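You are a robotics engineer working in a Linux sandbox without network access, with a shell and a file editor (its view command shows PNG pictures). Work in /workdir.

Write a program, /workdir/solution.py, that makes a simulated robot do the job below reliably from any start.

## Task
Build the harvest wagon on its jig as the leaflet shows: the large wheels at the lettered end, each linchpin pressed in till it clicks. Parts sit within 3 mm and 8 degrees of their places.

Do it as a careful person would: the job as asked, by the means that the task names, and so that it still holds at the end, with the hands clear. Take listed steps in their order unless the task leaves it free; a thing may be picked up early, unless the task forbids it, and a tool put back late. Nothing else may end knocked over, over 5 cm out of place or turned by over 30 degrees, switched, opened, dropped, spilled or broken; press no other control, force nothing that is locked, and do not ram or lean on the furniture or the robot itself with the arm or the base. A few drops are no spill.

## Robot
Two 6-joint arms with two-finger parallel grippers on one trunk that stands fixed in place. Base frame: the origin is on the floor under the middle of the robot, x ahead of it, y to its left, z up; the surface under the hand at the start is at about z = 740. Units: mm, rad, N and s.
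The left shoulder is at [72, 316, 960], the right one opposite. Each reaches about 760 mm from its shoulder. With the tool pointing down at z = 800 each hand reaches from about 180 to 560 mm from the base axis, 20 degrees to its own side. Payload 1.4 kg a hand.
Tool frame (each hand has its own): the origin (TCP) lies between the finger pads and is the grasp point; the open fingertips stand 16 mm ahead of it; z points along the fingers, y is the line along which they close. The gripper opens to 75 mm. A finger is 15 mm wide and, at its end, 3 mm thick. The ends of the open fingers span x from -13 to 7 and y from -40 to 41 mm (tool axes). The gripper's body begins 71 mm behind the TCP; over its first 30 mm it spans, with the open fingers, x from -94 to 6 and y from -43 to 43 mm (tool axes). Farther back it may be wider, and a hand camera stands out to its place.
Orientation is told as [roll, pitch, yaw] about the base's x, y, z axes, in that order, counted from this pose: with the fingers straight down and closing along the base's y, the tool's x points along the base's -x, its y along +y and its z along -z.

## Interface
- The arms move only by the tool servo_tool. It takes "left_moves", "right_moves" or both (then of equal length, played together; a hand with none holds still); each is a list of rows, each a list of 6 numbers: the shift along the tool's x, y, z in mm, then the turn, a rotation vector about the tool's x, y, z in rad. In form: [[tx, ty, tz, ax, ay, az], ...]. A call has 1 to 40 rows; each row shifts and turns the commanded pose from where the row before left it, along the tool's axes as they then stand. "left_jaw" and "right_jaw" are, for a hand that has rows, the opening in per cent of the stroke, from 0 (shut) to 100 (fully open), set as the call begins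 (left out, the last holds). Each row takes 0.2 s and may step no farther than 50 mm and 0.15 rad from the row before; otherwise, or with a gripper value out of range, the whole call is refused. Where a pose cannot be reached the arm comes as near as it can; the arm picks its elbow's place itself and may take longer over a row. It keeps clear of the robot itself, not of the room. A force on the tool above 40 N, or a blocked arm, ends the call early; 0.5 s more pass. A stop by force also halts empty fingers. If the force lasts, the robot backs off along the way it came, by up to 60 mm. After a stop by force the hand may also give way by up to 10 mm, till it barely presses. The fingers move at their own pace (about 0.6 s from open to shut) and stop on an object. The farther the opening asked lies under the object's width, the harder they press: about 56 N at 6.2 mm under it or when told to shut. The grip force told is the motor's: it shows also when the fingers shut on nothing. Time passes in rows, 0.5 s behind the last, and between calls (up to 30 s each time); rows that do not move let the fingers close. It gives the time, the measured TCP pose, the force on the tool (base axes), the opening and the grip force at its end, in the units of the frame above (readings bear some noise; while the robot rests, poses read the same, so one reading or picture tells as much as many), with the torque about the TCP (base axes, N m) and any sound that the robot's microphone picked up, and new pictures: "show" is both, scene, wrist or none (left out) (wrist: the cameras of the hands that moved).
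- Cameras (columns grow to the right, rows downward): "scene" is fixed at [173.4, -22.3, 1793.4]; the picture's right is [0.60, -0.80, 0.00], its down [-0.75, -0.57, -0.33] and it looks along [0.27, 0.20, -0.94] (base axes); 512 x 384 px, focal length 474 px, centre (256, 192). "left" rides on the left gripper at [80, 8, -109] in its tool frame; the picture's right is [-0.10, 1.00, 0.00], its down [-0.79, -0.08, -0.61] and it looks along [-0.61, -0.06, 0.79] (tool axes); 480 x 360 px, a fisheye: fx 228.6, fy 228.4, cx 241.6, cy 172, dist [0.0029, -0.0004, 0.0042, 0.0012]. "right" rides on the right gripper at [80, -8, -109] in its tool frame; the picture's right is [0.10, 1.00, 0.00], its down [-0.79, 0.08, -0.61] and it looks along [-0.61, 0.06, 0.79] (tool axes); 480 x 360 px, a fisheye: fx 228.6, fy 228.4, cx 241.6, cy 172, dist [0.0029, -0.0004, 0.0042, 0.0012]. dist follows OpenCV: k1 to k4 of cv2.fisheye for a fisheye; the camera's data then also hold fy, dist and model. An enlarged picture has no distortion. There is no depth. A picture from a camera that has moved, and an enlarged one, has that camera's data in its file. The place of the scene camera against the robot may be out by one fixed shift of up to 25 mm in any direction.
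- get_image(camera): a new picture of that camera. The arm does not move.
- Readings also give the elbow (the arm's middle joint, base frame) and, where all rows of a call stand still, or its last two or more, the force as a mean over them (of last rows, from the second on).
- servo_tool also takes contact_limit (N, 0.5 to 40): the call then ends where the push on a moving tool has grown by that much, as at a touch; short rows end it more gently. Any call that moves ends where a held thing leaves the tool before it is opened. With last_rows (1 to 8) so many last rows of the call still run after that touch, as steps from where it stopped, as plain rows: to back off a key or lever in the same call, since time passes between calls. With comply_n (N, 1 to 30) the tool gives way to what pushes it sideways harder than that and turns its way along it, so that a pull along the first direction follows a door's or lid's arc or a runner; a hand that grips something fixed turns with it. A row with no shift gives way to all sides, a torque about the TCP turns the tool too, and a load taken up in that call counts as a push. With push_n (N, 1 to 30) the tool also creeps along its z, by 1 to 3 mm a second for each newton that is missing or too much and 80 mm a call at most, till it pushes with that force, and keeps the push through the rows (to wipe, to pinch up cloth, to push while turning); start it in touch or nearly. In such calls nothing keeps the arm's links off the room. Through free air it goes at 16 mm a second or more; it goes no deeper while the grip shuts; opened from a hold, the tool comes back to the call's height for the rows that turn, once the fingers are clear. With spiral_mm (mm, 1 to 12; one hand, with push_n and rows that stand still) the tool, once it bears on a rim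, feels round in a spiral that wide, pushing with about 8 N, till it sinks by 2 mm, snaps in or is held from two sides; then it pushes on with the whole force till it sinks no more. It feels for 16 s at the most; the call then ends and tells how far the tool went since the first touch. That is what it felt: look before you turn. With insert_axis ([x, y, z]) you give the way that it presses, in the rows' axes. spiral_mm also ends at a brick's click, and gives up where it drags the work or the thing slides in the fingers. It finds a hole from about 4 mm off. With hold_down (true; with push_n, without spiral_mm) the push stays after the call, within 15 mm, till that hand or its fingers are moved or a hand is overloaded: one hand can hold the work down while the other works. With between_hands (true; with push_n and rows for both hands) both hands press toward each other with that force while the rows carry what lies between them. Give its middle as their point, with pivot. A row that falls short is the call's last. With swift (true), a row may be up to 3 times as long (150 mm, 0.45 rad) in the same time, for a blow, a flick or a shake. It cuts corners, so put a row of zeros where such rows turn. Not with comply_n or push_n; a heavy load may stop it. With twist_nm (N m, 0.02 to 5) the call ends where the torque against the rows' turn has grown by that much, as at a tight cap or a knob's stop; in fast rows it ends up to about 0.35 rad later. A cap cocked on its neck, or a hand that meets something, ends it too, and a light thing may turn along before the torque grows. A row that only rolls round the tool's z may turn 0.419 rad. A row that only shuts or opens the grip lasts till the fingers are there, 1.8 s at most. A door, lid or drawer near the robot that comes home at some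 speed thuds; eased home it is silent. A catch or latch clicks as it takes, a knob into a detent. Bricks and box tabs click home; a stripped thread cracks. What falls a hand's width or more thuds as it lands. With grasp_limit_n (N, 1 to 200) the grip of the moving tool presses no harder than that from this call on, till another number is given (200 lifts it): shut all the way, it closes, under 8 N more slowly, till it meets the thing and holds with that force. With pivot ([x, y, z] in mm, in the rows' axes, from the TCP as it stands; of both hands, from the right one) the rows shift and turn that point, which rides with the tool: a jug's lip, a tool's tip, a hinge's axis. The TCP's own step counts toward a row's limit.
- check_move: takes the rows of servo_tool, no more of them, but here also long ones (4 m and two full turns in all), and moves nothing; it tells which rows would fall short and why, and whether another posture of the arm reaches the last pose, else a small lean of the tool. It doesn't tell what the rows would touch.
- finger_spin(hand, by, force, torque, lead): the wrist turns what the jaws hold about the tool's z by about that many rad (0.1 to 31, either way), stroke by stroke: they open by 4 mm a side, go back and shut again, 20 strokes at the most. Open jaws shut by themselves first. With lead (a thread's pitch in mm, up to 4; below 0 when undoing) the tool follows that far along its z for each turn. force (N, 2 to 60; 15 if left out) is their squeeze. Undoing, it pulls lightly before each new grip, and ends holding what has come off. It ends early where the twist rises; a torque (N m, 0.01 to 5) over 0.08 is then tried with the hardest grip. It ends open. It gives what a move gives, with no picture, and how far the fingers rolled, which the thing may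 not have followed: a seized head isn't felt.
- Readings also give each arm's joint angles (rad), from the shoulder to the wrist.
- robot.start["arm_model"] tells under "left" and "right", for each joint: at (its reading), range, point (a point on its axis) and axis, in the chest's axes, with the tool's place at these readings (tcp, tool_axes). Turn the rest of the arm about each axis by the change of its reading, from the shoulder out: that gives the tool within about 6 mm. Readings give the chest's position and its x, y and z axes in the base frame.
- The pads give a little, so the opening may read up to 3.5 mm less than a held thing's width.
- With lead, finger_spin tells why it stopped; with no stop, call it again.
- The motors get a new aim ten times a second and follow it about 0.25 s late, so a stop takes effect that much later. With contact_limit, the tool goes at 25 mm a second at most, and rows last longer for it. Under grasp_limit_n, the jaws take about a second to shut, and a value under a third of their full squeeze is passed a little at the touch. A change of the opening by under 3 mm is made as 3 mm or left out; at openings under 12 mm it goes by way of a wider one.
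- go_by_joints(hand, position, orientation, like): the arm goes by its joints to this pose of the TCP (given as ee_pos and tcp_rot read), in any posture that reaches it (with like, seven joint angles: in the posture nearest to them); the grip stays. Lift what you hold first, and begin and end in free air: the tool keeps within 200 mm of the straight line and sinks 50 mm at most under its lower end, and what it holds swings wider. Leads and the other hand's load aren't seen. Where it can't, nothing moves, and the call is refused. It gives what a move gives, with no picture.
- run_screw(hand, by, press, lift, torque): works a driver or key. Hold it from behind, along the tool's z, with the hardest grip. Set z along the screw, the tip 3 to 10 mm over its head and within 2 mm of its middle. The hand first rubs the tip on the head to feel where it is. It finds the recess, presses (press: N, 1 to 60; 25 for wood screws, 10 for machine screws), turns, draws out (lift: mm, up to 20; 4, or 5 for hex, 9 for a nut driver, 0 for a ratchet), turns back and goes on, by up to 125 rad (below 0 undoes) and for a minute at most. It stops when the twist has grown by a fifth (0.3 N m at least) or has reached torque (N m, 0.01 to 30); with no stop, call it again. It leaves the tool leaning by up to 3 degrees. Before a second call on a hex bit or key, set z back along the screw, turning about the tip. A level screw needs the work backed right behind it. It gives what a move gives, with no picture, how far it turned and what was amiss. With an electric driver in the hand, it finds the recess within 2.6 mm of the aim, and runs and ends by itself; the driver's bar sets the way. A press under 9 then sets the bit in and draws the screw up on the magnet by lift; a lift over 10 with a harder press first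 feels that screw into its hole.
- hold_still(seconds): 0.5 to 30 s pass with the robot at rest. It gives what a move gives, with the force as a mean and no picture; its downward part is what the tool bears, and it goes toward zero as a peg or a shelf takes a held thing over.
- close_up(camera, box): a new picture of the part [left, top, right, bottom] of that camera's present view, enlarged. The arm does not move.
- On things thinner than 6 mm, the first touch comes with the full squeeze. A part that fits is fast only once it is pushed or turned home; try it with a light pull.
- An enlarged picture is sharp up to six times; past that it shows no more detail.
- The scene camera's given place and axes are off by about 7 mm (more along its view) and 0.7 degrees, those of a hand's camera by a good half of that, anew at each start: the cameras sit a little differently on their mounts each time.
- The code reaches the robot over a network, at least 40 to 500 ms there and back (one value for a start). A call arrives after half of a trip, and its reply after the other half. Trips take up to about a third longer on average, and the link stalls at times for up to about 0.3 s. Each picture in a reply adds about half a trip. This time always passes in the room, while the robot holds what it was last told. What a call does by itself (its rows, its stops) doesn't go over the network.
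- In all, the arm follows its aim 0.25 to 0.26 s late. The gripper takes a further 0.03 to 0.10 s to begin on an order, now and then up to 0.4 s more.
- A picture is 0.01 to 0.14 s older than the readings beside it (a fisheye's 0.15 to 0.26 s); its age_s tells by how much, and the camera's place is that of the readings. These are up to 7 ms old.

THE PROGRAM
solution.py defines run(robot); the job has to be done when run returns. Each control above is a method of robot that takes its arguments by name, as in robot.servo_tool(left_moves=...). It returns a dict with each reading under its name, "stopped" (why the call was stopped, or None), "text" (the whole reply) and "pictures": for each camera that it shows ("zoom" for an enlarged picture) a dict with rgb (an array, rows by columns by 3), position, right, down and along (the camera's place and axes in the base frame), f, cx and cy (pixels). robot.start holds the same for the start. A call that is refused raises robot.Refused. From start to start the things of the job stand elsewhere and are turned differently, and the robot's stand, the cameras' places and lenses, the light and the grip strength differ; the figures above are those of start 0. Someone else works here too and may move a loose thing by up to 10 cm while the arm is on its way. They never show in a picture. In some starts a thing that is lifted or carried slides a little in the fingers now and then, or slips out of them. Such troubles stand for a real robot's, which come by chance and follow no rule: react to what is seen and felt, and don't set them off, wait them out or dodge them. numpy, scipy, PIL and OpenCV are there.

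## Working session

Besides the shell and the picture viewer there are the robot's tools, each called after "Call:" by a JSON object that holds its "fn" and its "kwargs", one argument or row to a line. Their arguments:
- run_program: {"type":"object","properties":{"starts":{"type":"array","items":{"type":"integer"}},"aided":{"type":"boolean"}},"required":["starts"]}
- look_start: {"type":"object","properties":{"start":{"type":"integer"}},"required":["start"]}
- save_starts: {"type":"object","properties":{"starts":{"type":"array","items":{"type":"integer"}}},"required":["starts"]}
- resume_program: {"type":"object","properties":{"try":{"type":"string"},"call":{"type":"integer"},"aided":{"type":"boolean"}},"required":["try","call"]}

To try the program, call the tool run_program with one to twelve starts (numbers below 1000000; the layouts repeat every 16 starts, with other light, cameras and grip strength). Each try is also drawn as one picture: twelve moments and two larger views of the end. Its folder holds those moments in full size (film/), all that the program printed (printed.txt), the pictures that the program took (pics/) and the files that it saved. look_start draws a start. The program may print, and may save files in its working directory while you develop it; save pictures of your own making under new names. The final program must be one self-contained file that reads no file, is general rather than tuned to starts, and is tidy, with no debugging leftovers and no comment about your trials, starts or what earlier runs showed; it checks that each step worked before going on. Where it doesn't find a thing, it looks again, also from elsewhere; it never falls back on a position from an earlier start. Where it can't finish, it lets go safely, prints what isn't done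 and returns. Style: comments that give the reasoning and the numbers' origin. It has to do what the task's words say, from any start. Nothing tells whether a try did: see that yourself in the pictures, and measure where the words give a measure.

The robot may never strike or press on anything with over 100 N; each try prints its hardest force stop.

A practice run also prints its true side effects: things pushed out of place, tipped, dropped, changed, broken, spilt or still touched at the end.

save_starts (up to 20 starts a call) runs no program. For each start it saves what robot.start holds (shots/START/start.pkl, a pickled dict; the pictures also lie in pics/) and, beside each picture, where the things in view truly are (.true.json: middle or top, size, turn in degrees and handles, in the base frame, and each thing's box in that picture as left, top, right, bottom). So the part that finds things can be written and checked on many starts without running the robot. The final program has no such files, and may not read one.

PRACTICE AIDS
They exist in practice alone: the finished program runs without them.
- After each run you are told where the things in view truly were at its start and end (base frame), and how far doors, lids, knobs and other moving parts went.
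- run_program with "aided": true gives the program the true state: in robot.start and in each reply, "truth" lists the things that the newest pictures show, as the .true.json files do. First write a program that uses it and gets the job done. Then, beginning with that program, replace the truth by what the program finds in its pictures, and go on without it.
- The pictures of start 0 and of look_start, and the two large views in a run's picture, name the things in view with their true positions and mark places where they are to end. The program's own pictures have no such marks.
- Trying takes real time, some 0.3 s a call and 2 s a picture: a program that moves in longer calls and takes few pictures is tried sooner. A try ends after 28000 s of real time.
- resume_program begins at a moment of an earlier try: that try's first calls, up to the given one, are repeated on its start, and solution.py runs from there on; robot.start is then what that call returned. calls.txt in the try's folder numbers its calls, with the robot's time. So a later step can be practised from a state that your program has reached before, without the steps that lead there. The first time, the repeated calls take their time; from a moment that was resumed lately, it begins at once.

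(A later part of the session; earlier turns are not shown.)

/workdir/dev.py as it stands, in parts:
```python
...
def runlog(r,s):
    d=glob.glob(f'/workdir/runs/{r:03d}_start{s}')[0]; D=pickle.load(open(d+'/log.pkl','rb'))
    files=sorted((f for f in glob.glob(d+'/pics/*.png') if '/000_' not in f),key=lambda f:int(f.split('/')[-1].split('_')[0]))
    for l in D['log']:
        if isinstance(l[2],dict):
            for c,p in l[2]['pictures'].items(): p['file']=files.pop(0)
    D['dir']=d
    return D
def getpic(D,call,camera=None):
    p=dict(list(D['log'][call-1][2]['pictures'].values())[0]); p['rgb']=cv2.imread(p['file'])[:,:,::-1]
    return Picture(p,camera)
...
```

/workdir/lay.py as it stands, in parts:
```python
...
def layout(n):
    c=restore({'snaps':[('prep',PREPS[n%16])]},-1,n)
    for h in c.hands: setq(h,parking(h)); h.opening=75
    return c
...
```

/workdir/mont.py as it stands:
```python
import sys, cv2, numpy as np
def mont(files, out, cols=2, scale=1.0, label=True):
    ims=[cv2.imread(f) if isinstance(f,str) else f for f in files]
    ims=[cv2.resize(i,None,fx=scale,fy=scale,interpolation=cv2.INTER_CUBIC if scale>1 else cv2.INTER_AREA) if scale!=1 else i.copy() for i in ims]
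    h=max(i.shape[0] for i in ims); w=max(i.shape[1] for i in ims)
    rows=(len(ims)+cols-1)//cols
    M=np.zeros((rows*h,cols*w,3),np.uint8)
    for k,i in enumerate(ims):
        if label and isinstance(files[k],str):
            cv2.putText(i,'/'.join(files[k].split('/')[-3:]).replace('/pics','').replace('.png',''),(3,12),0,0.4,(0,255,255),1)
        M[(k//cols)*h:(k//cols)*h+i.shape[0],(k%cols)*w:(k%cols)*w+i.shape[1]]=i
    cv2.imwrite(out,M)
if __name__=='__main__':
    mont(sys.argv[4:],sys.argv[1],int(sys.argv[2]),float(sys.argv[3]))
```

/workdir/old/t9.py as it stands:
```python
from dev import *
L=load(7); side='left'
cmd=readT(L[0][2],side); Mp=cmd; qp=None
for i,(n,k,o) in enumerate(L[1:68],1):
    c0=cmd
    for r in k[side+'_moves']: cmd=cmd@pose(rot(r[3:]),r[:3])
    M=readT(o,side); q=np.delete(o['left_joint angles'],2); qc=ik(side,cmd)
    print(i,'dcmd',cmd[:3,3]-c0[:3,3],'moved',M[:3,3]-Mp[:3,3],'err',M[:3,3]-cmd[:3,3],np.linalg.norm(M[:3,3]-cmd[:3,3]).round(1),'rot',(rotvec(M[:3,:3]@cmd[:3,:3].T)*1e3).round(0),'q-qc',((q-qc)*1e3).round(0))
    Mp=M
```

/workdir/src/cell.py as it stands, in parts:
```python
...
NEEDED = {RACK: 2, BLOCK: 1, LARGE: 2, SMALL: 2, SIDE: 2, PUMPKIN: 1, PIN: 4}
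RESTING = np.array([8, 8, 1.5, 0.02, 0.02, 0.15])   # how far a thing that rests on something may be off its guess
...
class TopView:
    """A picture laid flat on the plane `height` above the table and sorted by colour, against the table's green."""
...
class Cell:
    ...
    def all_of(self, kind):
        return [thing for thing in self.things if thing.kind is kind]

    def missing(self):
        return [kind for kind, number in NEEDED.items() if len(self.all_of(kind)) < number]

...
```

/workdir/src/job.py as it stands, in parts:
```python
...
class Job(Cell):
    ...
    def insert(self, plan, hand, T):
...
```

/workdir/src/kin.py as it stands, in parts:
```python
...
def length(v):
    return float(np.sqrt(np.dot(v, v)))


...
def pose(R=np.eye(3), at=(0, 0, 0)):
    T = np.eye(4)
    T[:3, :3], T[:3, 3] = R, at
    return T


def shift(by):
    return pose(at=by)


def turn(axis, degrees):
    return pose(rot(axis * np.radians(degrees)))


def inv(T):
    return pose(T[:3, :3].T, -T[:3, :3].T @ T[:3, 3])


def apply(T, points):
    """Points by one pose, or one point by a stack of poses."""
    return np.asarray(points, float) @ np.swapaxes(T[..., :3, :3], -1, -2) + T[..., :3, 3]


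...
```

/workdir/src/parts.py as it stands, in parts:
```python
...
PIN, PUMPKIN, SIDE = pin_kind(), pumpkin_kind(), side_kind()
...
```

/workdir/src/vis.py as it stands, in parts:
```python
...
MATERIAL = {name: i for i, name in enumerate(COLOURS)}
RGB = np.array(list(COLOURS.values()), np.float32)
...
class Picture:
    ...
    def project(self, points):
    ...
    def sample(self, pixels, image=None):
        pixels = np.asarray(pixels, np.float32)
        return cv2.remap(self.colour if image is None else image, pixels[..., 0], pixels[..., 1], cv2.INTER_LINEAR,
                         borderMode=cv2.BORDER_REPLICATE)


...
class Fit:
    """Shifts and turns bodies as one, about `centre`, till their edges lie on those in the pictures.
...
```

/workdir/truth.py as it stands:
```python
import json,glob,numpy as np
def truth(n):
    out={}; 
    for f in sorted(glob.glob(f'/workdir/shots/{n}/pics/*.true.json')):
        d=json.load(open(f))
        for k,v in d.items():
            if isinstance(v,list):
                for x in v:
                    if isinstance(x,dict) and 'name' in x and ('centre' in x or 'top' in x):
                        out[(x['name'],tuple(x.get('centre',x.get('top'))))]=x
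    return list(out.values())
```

View /workdir/v/a.png

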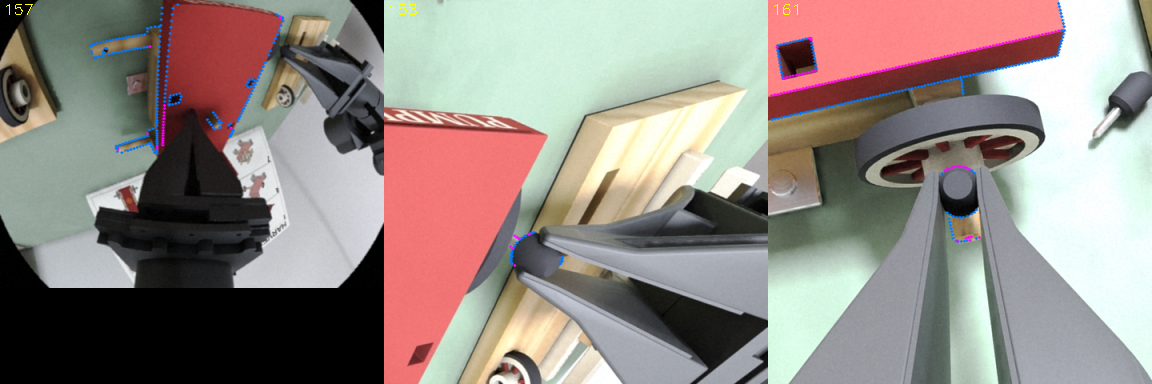

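```bash
cd /workdir; cat > t14.py <<'E'
from lay import *
from truth import truth
NM={'wagon pumpkin':'pumpkin','wheel rack':'rack','linchpin block':'pin block'}
def cmp(c,n):
    T=truth(n%16); w=[t for t in T if t['name']=='wagon bed']; out=[]
    mine=[(t.kind.name,apply(inv(c.base),t.centre)) for t in c.things]
    tr=[(NM.get(t['name'],t['name']),np.array(t['centre'])) for t in T if 'centre' in t and NM.get(t['name'],t['name']) in [k.name for k in NEEDED]]
    d=[min((p-m for k2,p in tr if k2==k),key=length,default=np.ones(3)*99) for k,m in mine]; off=np.median(d,0)
    for (k,m),v in zip(mine,d):
        if length(v-off)>6: out.append(f'FALSE? {k} {(m+off).round()} {(v-off).round()}')
    for k,p in tr:
        if min([length(m+off-p) for k2,m in mine if k2==k],default=99)>6: out.append(f'MISSED {k} {p}')
    return off.round(),out,[k.name for k in c.missing()],'' if c.leaflet else 'NO LEAFLET'
if __name__=='__main__':
    for n in range(16): print(n,*cmp(layout(n),n))
E
python3 t14.py; sed -i 's/; poly(c.leaflet\[0\],(220,220,220))/; [poly(b,(220,220,220)) for b in c.leaflet]/' t9.py; python3 t9.py | tail -5
```

```text
0 [  8. -16.   3.] ['FALSE? rack [478.   5. 748.] [ 91. 115.  96.]', 'FALSE? pin block [299. 176. 749.] [ 91. 115.  96.]', 'FALSE? stake side [479. -28. 769.] [-13.  -0.  -0.]', 'FALSE? large wheel [420.  33. 775.] [-10.   0.   0.]', 'FALSE? small wheel [531.  34. 768.] [-11.  -4.   1.]', 'FALSE? pumpkin [ 526. -169.  765.] [-19.  -1.   1.]', 'FALSE? linchpin [328.  57. 746.] [-7.  4. -1.]', 'FALSE? rack [527. 421. 748.] [ 91. 115.  96.]', 'FALSE? stake side [537. 451. 769.] [ 7. -9. -0.]', 'FALSE? large wheel [463. 410. 775.] [ 6. -4. -0.]', 'FALSE? small wheel [568. 377. 768.] [ 4. -9.  1.]', 'MISSED large wheel [469. 406. 775.]', 'MISSED small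 wheel [572. 368. 769.]', 'MISSED stake side [544. 442. 769.]', 'MISSED large wheel [410.  33. 775.]', 'MISSED small wheel [520.  30. 769.]', 'MISSED stake side [466. -28. 769.]', 'MISSED pumpkin [ 507. -170.  766.]', 'MISSED linchpin [321.  61. 745.]'] [] 
1 [ -3. -13.   5.] ['FALSE? rack [451.  41. 747.] [102. 112.  94.]', 'FALSE? stake side [445.  11. 769.] [-10.  -0.  -0.]', 'FALSE? large wheel [403.  85. 775.] [-6.  0.  0.]', 'FALSE? small wheel [510.  58. 768.] [-8. -4.  1.]', 'FALSE? pumpkin [620.  44. 766.] [-8. -9. -0.]', 'FALSE? rack [552. 445. 747.] [102. 112.  94.]', 'FALSE? stake side [545. 475. 769.] [ 9. -8.  0.]', 'FALSE? large wheel [504. 402. 774.] [ 5. -6.  1.]', 'FALSE? linchpin [298.  32. 746.] [-8.  3. -1.]', 'FALSE? small wheel [610. 429. 767.] [  7. -10.   2.]', 'MISSED large wheel [509. 396. 775.]', 'MISSED small wheel [617. 419. 769.]', 'MISSED stake side [554. 467. 769.]', 'MISSED large wheel [397.  85. 775.]', 'MISSED small wheel [502.  54. 769.]', 'MISSED stake side [435.  11. 769.]', 'MISSED pumpkin [612.  35. 766.]', 'MISSED linchpin [290.  35. 745.]'] [] 
2 [-3. 11. -1.] ['FALSE? rack [361.   0. 748.] [102.  88. 100.]', 'FALSE? pin block [289. 231. 748.] [102.  88. 100.]', 'FALSE? linchpin [237. 250. 746.] [-6. -6. -1.]', 'FALSE? rack [518. 398. 747.] [102.  88. 100.]', 'FALSE? stake side [508. 427. 769.] [-13.   1.   0.]', 'FALSE? large wheel [473. 351. 774.] [-11.  -0.   1.]', 'FALSE? small wheel [477. 352. 768.] [88. 38.  1.]', 'FALSE? linchpin [318. 242. 746.] [-6. -4. -1.]', 'FALSE? linchpin [214. 170. 746.] [-4. -6. -1.]', 'FALSE? linchpin [247. 114. 746.] [-2. -6. -1.]', 'MISSED large wheel [462. 351. 775.]', 'MISSED small wheel [565. 390. 769.]', 'MISSED stake side [495. 428. 769.]', 'MISSED linchpin [312. 238. 745.]', 'MISSED linchpin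 [231. 244. 745.]', 'MISSED linchpin [210. 164. 745.]', 'MISSED linchpin [245. 108. 745.]'] [] 
3 [ 5. -5.  4.] ['FALSE? pin block [324. 167. 748.] [ 94. 104.  95.]', 'FALSE? pumpkin [556.  31. 767.] [-8. -4. -1.]', 'FALSE? rack [481. 418. 747.] [ 94. 104.  95.]', 'FALSE? rack [388.   2. 749.] [ 94. 104.  95.]', 'FALSE? large wheel [326.  19. 776.] [-6.  1. -1.]', 'FALSE? small wheel [435.  38. 769.] [-7. -1. -0.]', 'FALSE? stake side [395. -29. 770.] [-9. -1. -1.]', 'MISSED large wheel [320.  20. 775.]', 'MISSED small wheel [428.  37. 769.]', 'MISSED stake side [386. -30. 769.]', 'MISSED pumpkin [548.  27. 766.]'] [] 
4 [-7.  1.  8.] ['FALSE? rack [482.  94. 747.] [106.  98.  91.]', 'FALSE? pin block [319. 272. 749.] [106.  98.  91.]', 'FALSE? rack [557. 488. 747.] [106.  98.  91.]', 'FALSE? small wheel [595. 540. 767.] [ 23. -60.   2.]', 'MISSED small wheel [618. 480. 769.]'] [] 
5 [-0. -2.  8.] ['FALSE? rack [528.  -5. 747.] [-110.  382.    1.]', 'FALSE? linchpin [375.  10. 746.] [12.  5. -1.]', 'MISSED linchpin [387.  15. 745.]'] [] 
6 [ 8. 11.  3.] ['FALSE? pumpkin [ 586. -286.  764.] [ 5. 10.  2.]', 'FALSE? linchpin [240.  84. 746.] [-9. -5. -1.]', 'FALSE? linchpin [241. 125. 746.] [-11.  -5.  -1.]', 'FALSE? rack [397. 137. 747.] [-11.   2.   1.]', 'FALSE? stake side [396. 167. 769.] [-13.   2.   0.]', 'FALSE? large wheel [341. 104. 774.] [-10.  -1.   1.]', 'FALSE? small wheel [345. 104. 768.] [96. 10.  1.]', 'MISSED large wheel [331. 103. 775.]', 'MISSED small wheel [441. 114. 769.]', 'MISSED stake side [383. 169. 769.]', 'MISSED pumpkin [ 591. -276.  766.]', 'MISSED linchpin [230. 120. 745.]', 'MISSED linchpin [231.  79. 745.]', 'MISSED rack [386. 139. 748.]'] [] 
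7 [ 5. -4.  2.] ['FALSE? pin block [324. 242. 748.] [ 94. 103.  97.]', 'FALSE? linchpin [300. 194. 745.] [-6.  3. -0.]', 'FALSE? rack [395.  56. 748.] [ 94. 103.  97.]', 'FALSE? rack [440. 437. 748.] [ 94. 103.  97.]', 'MISSED linchpin [294. 197. 745.]'] [] 
8 [-10.   1.   3.] ['FALSE? pin block [370. 270. 748.] [109.  98.  96.]', 'FALSE? linchpin [388. 263. 746.] [22. 27. -1.]', 'FALSE? linchpin [336. 382. 746.] [ -5. -98.  -1.]', 'FALSE? rack [455. 488. 749.] [109.  98.  96.]', 'FALSE? rack [509.  72. 748.] [109.  98.  96.]', 'MISSED linchpin [410. 290. 745.]'] [] 
9 [-2.  4.  1.] ['FALSE? pin block [320.  69. 748.] [101.  95.  98.]', 'FALSE? rack [529. 260. 748.] [101.  95.  98.]', 'FALSE? rack [ 443. -100.  748.] [101.  95.  98.]', 'FALSE? linchpin [ 596. -137.  746.] [-308.   64.   -1.]', 'MISSED linchpin [366. 261. 745.]'] [] 
10 [-4.  4.  3.] [] [] 
11 [ 7. -4.  4.] ['FALSE? rack [502. -50. 748.] [ 92. 103.  95.]', 'FALSE? pin block [382. 171. 748.] [ 92. 103.  95.]', 'FALSE? rack [430. 359. 748.] [ 92. 103.  95.]', 'FALSE? small wheel [378. 320. 769.] [107.  15.   0.]', 'MISSED small wheel [485. 335. 769.]'] [] NO LEAFLET
12 [ 3. -4.  2.] [] [] 
13 [4. 5. 1.] ['FALSE? rack [ 367. -122.  748.] [95. 94. 98.]', 'FALSE? rack [492. 224. 747.] [95. 94. 98.]', 'FALSE? small wheel [438. 194. 768.] [104.   1.   1.]', 'MISSED small wheel [542. 195. 769.]'] [] 
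14 [-4. 20.  4.] ['FALSE? pin block [425. 175. 749.] [103.  79.  95.]', 'FALSE? linchpin [405. 283. 747.] [-9. -8. -2.]', 'FALSE? linchpin [398.  68. 746.] [-0. -6. -1.]', 'FALSE? linchpin [464. 209. 746.] [-68.  66.  -1.]', 'FALSE? rack [510. 402. 748.] [103.  79.  95.]', 'FALSE? rack [660. -42. 747.] [103.  79.  95.]', 'FALSE? stake side [504. 431. 770.] [-15.  -6.  -1.]', 'FALSE? large wheel [463. 358. 775.] [-13.  -7.  -0.]', 'FALSE? small wheel [720. -36. 768.] [2. 6. 1.]', 'FALSE? small wheel [569. 384. 768.] [-13.  -2.   1.]', 'FALSE? pumpkin [417. -20. 768.] [ 1. -6. -2.]', 'MISSED large wheel [450. 351. 775.]', 'MISSED small wheel [556. 382. 769.]', 'MISSED stake side [489. 425. 769.]', 'MISSED small wheel [722. -30. 769.]', 'MISSED pumpkin [418. -26. 766.]', 'MISSED linchpin [396. 275. 745.]', 'MISSED linchpin [398.  62. 745.]'] [] 
15 [4. 3. 4.] ['FALSE? rack [397.  -9. 747.] [95. 96. 95.]', 'FALSE? pin block [273. 152. 749.] [95. 96. 95.]', 'FALSE? rack [440. 414. 747.] [95. 96. 95.]'] [] 
11 ['-', '-', 'blk', 'blk']
12 ['-', '-', '-', '15pin23']
13 ['-', '-', 'blk', '-']
14 ['28pin8', '28pin45', '16pin13', '-']
15 ['-', '-', '20pin13', '15pin38']
```

View /workdir/v/a.png

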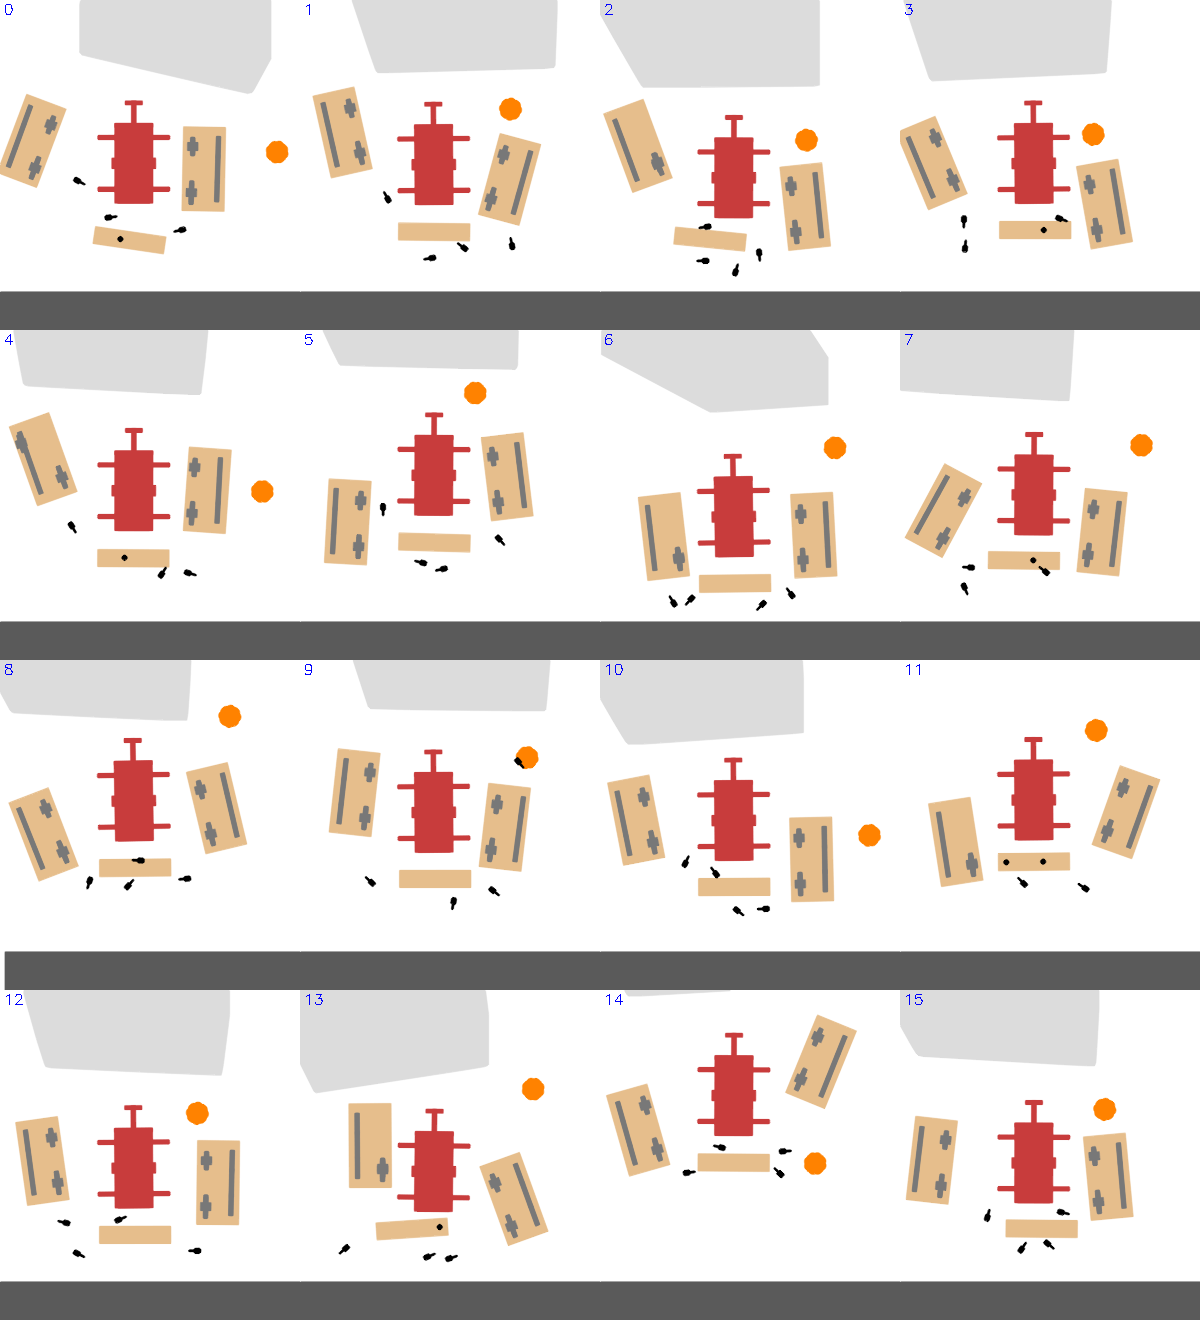

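```bash
cd /workdir; cat > t15.py <<'E'
from dev import *
ims=[]
for s in range(16,32):
    r=23 if s in (17,18,19,23,29,30,31) else 24; D=runlog(r,s); best={}
    for call,name,who,ag,P,F,N,S in D['marks']:
        if name=='PIN' and who=='best_of' and ag>best.get(call,(0,))[0]:
            good=(np.abs(((F-P)*N).sum(1))<1.5)&(S>.25); best[call]=(ag,good.sum(),len(good),P,good)
    for call,(ag,n,m,P,good) in best.items():
        if ag>.5 and (ag<.8 or n<30):
            im=cv2.imread(list(D['log'][call-1][2]['pictures'].values())[0]['file']); c=P.mean(0).astype(int); h=int(max(np.ptp(P,axis=0).max()*.8,45))
            for (u,v),g in zip(P,good): cv2.circle(im,(int(u),int(v)),1,(255,120,0) if g else (255,0,255),-1)
            im=cv2.resize(cv2.getRectSubPix(im,(2*h,2*h),(float(c[0]),float(c[1]))),(150,150)); cv2.putText(im,f'{s} {ag:.2f} {n}/{m}',(2,12),0,.42,(0,255,255)); ims.append(im)
mont(ims,'v/a.png',8,1); print(len(ims))
E
python3 t15.py; cp v/a.png v/b.png; python3 - <<'E'
from dev import *
D=runlog(24,27); k=[i+1 for i,l in enumerate(D['log']) if l[0]=='get_image' and l[1]['camera']=='scene']; print(k)
p=getpic(D,k[0]); v=TopView(p,0); im=p.sample(p.project(np.insert(v.GRID,2,740,2).reshape(-1,3)).reshape(v.GRID.shape)).astype(np.uint8)[::-1,::-1,::-1]
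mont([im.copy(),np.dstack([v.white[::-1,::-1]*255]*3).astype(np.uint8)],'v/a.png',2,1); mont(['v/b.png','v/a.png'],'v/c.png',1,1)
E
```

```text
41
[3]
```

View /workdir/v/c.png

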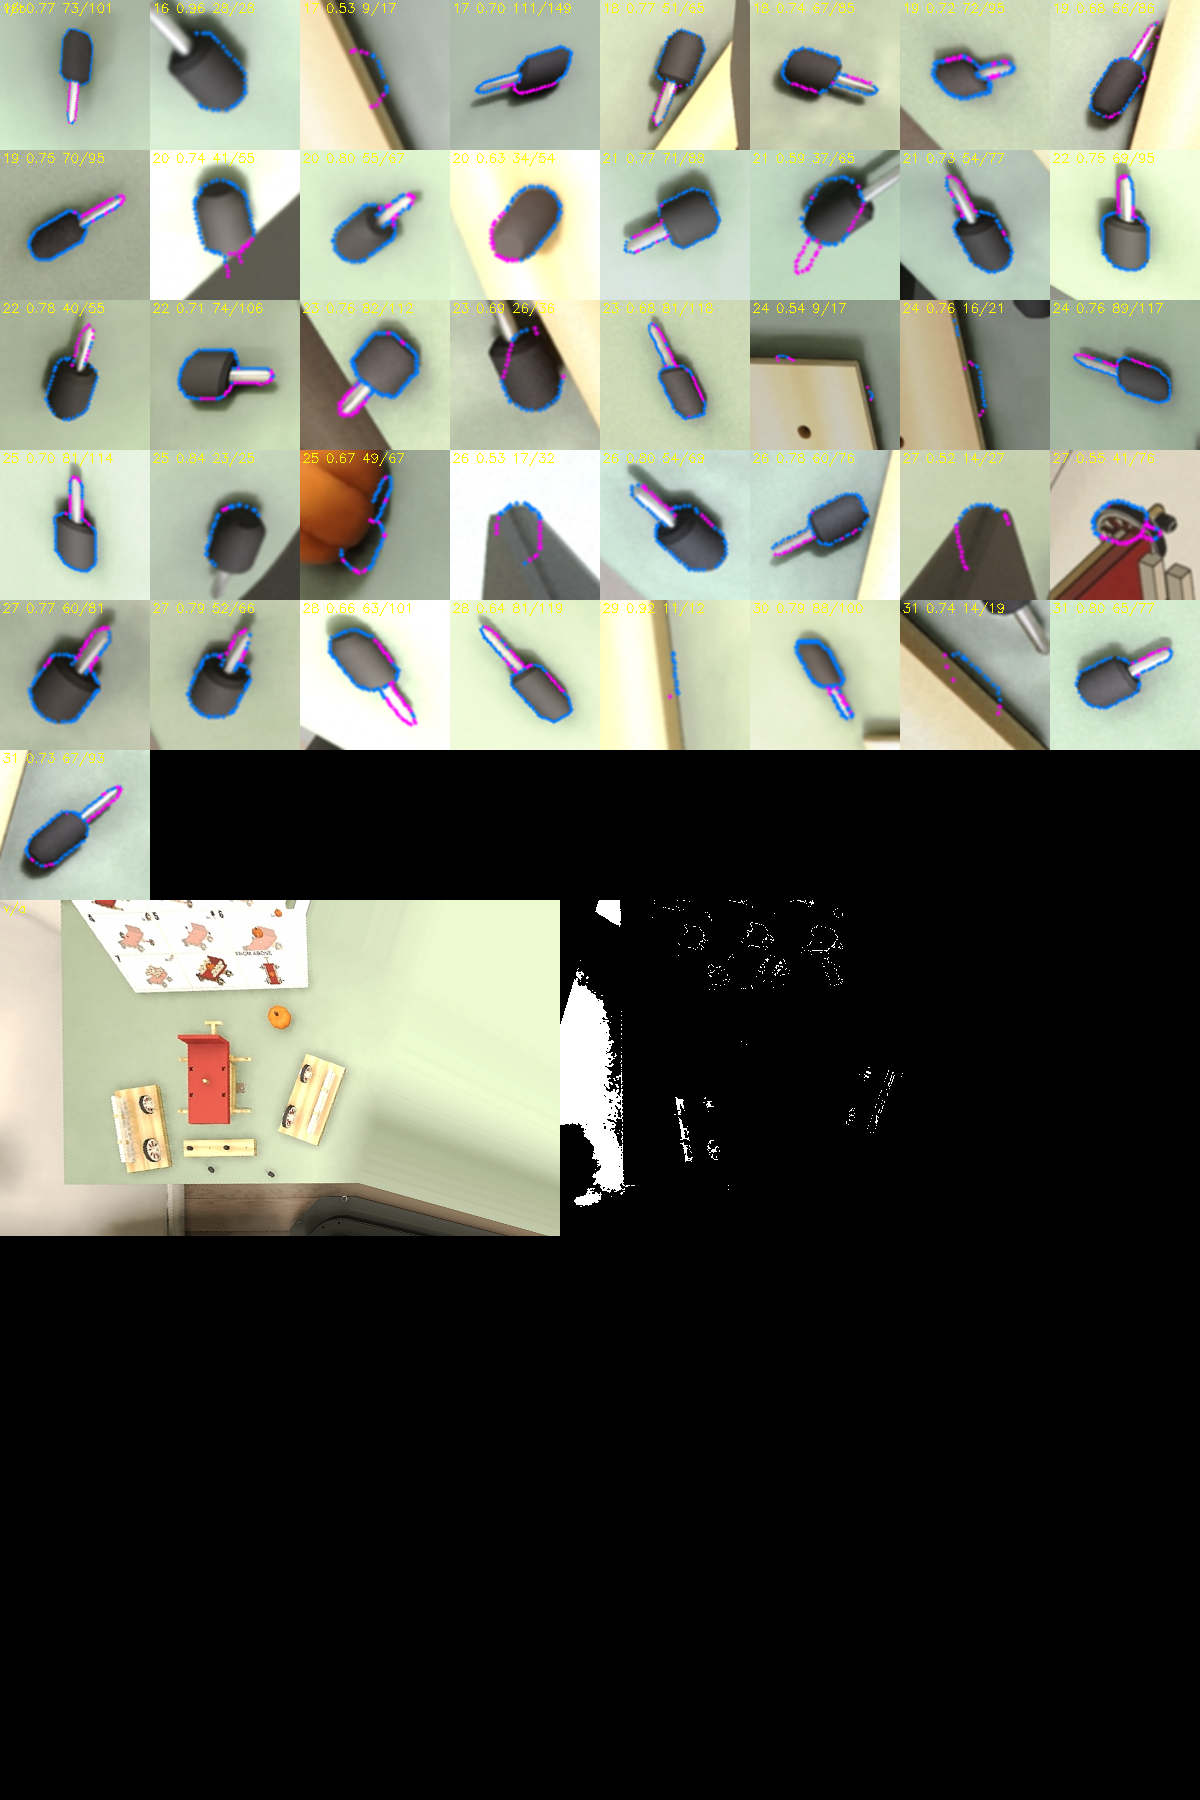

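```bash
cd /workdir; cat > t16.py <<'E'
from lay import *
# lying pins seen in survey zooms: agreement for right and reversed direction
cases=[]
for s in range(16,32):
    r=23 if s in (17,18,19,23,29,30,31) else 24; D=runlog(r,s); c=layout(s)
    calls={m[0] for m in D['marks'] if m[1]=='PIN' and m[2]=='best_of' and m[3]>.6 and len(m[4])>50}
    for k in calls:
        p=getpic(D,k,D['cams'][k])
        for t in c.all_of(PIN):
            if abs(t.pose[2,2])<.5 and length(p.project(t.centre)[0]-p.size/2)<60: cases.append((s,k,p,t.pose))
print(len(cases))
for col in [(135,133,130),(175,175,172),(205,205,202),(240,240,238),(280,280,278)]:
    RGB[MATERIAL['steel']]=col; A=[];B=[]
    for s,k,p,T in cases:
        for out,P in ((A,T),(B,T@shift(7.5*Z)@turn(Y,180)@shift(-7.5*Z))):
            out.append(Fit([p],[(PIN.shape,P)],[],apply(P,PIN.shape.centre),RESTING*(1,1,1,1,1,2),search=6,rounds=(6,4,3,1.5)).agreement)
    A,B=np.array(A),np.array(B); hi,lo=np.maximum(A,B),np.minimum(A,B)
    print(col,'right',np.percentile(hi,[0,10,50,90]),'reversed',np.percentile(lo,[10,50,90,100]),'diff',np.percentile(hi-lo,[0,10,50]),'flips',(B>A).sum())
E
python3 t16.py
```

```text
31
(135, 133, 130) right [0.49 0.71 0.8  0.9 ] reversed [0.51 0.58 0.68 0.72] diff [0.06 0.09 0.23] flips 1
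(175, 175, 172) right [0.49 0.72 0.85 0.91] reversed [0.53 0.62 0.73 0.73] diff [0.06 0.14 0.2 ] flips 1
(205, 205, 202) right [0.45 0.68 0.85 0.92] reversed [0.53 0.61 0.72 0.74] diff [0.02 0.13 0.22] flips 1
(240, 240, 238) right [0.47 0.72 0.85 0.9 ] reversed [0.52 0.59 0.7  0.72] diff [0.05 0.12 0.23] flips 1
(280, 280, 278) right [0.46 0.74 0.84 0.88] reversed [0.49 0.57 0.68 0.69] diff [0.07 0.13 0.24] flips 1
```

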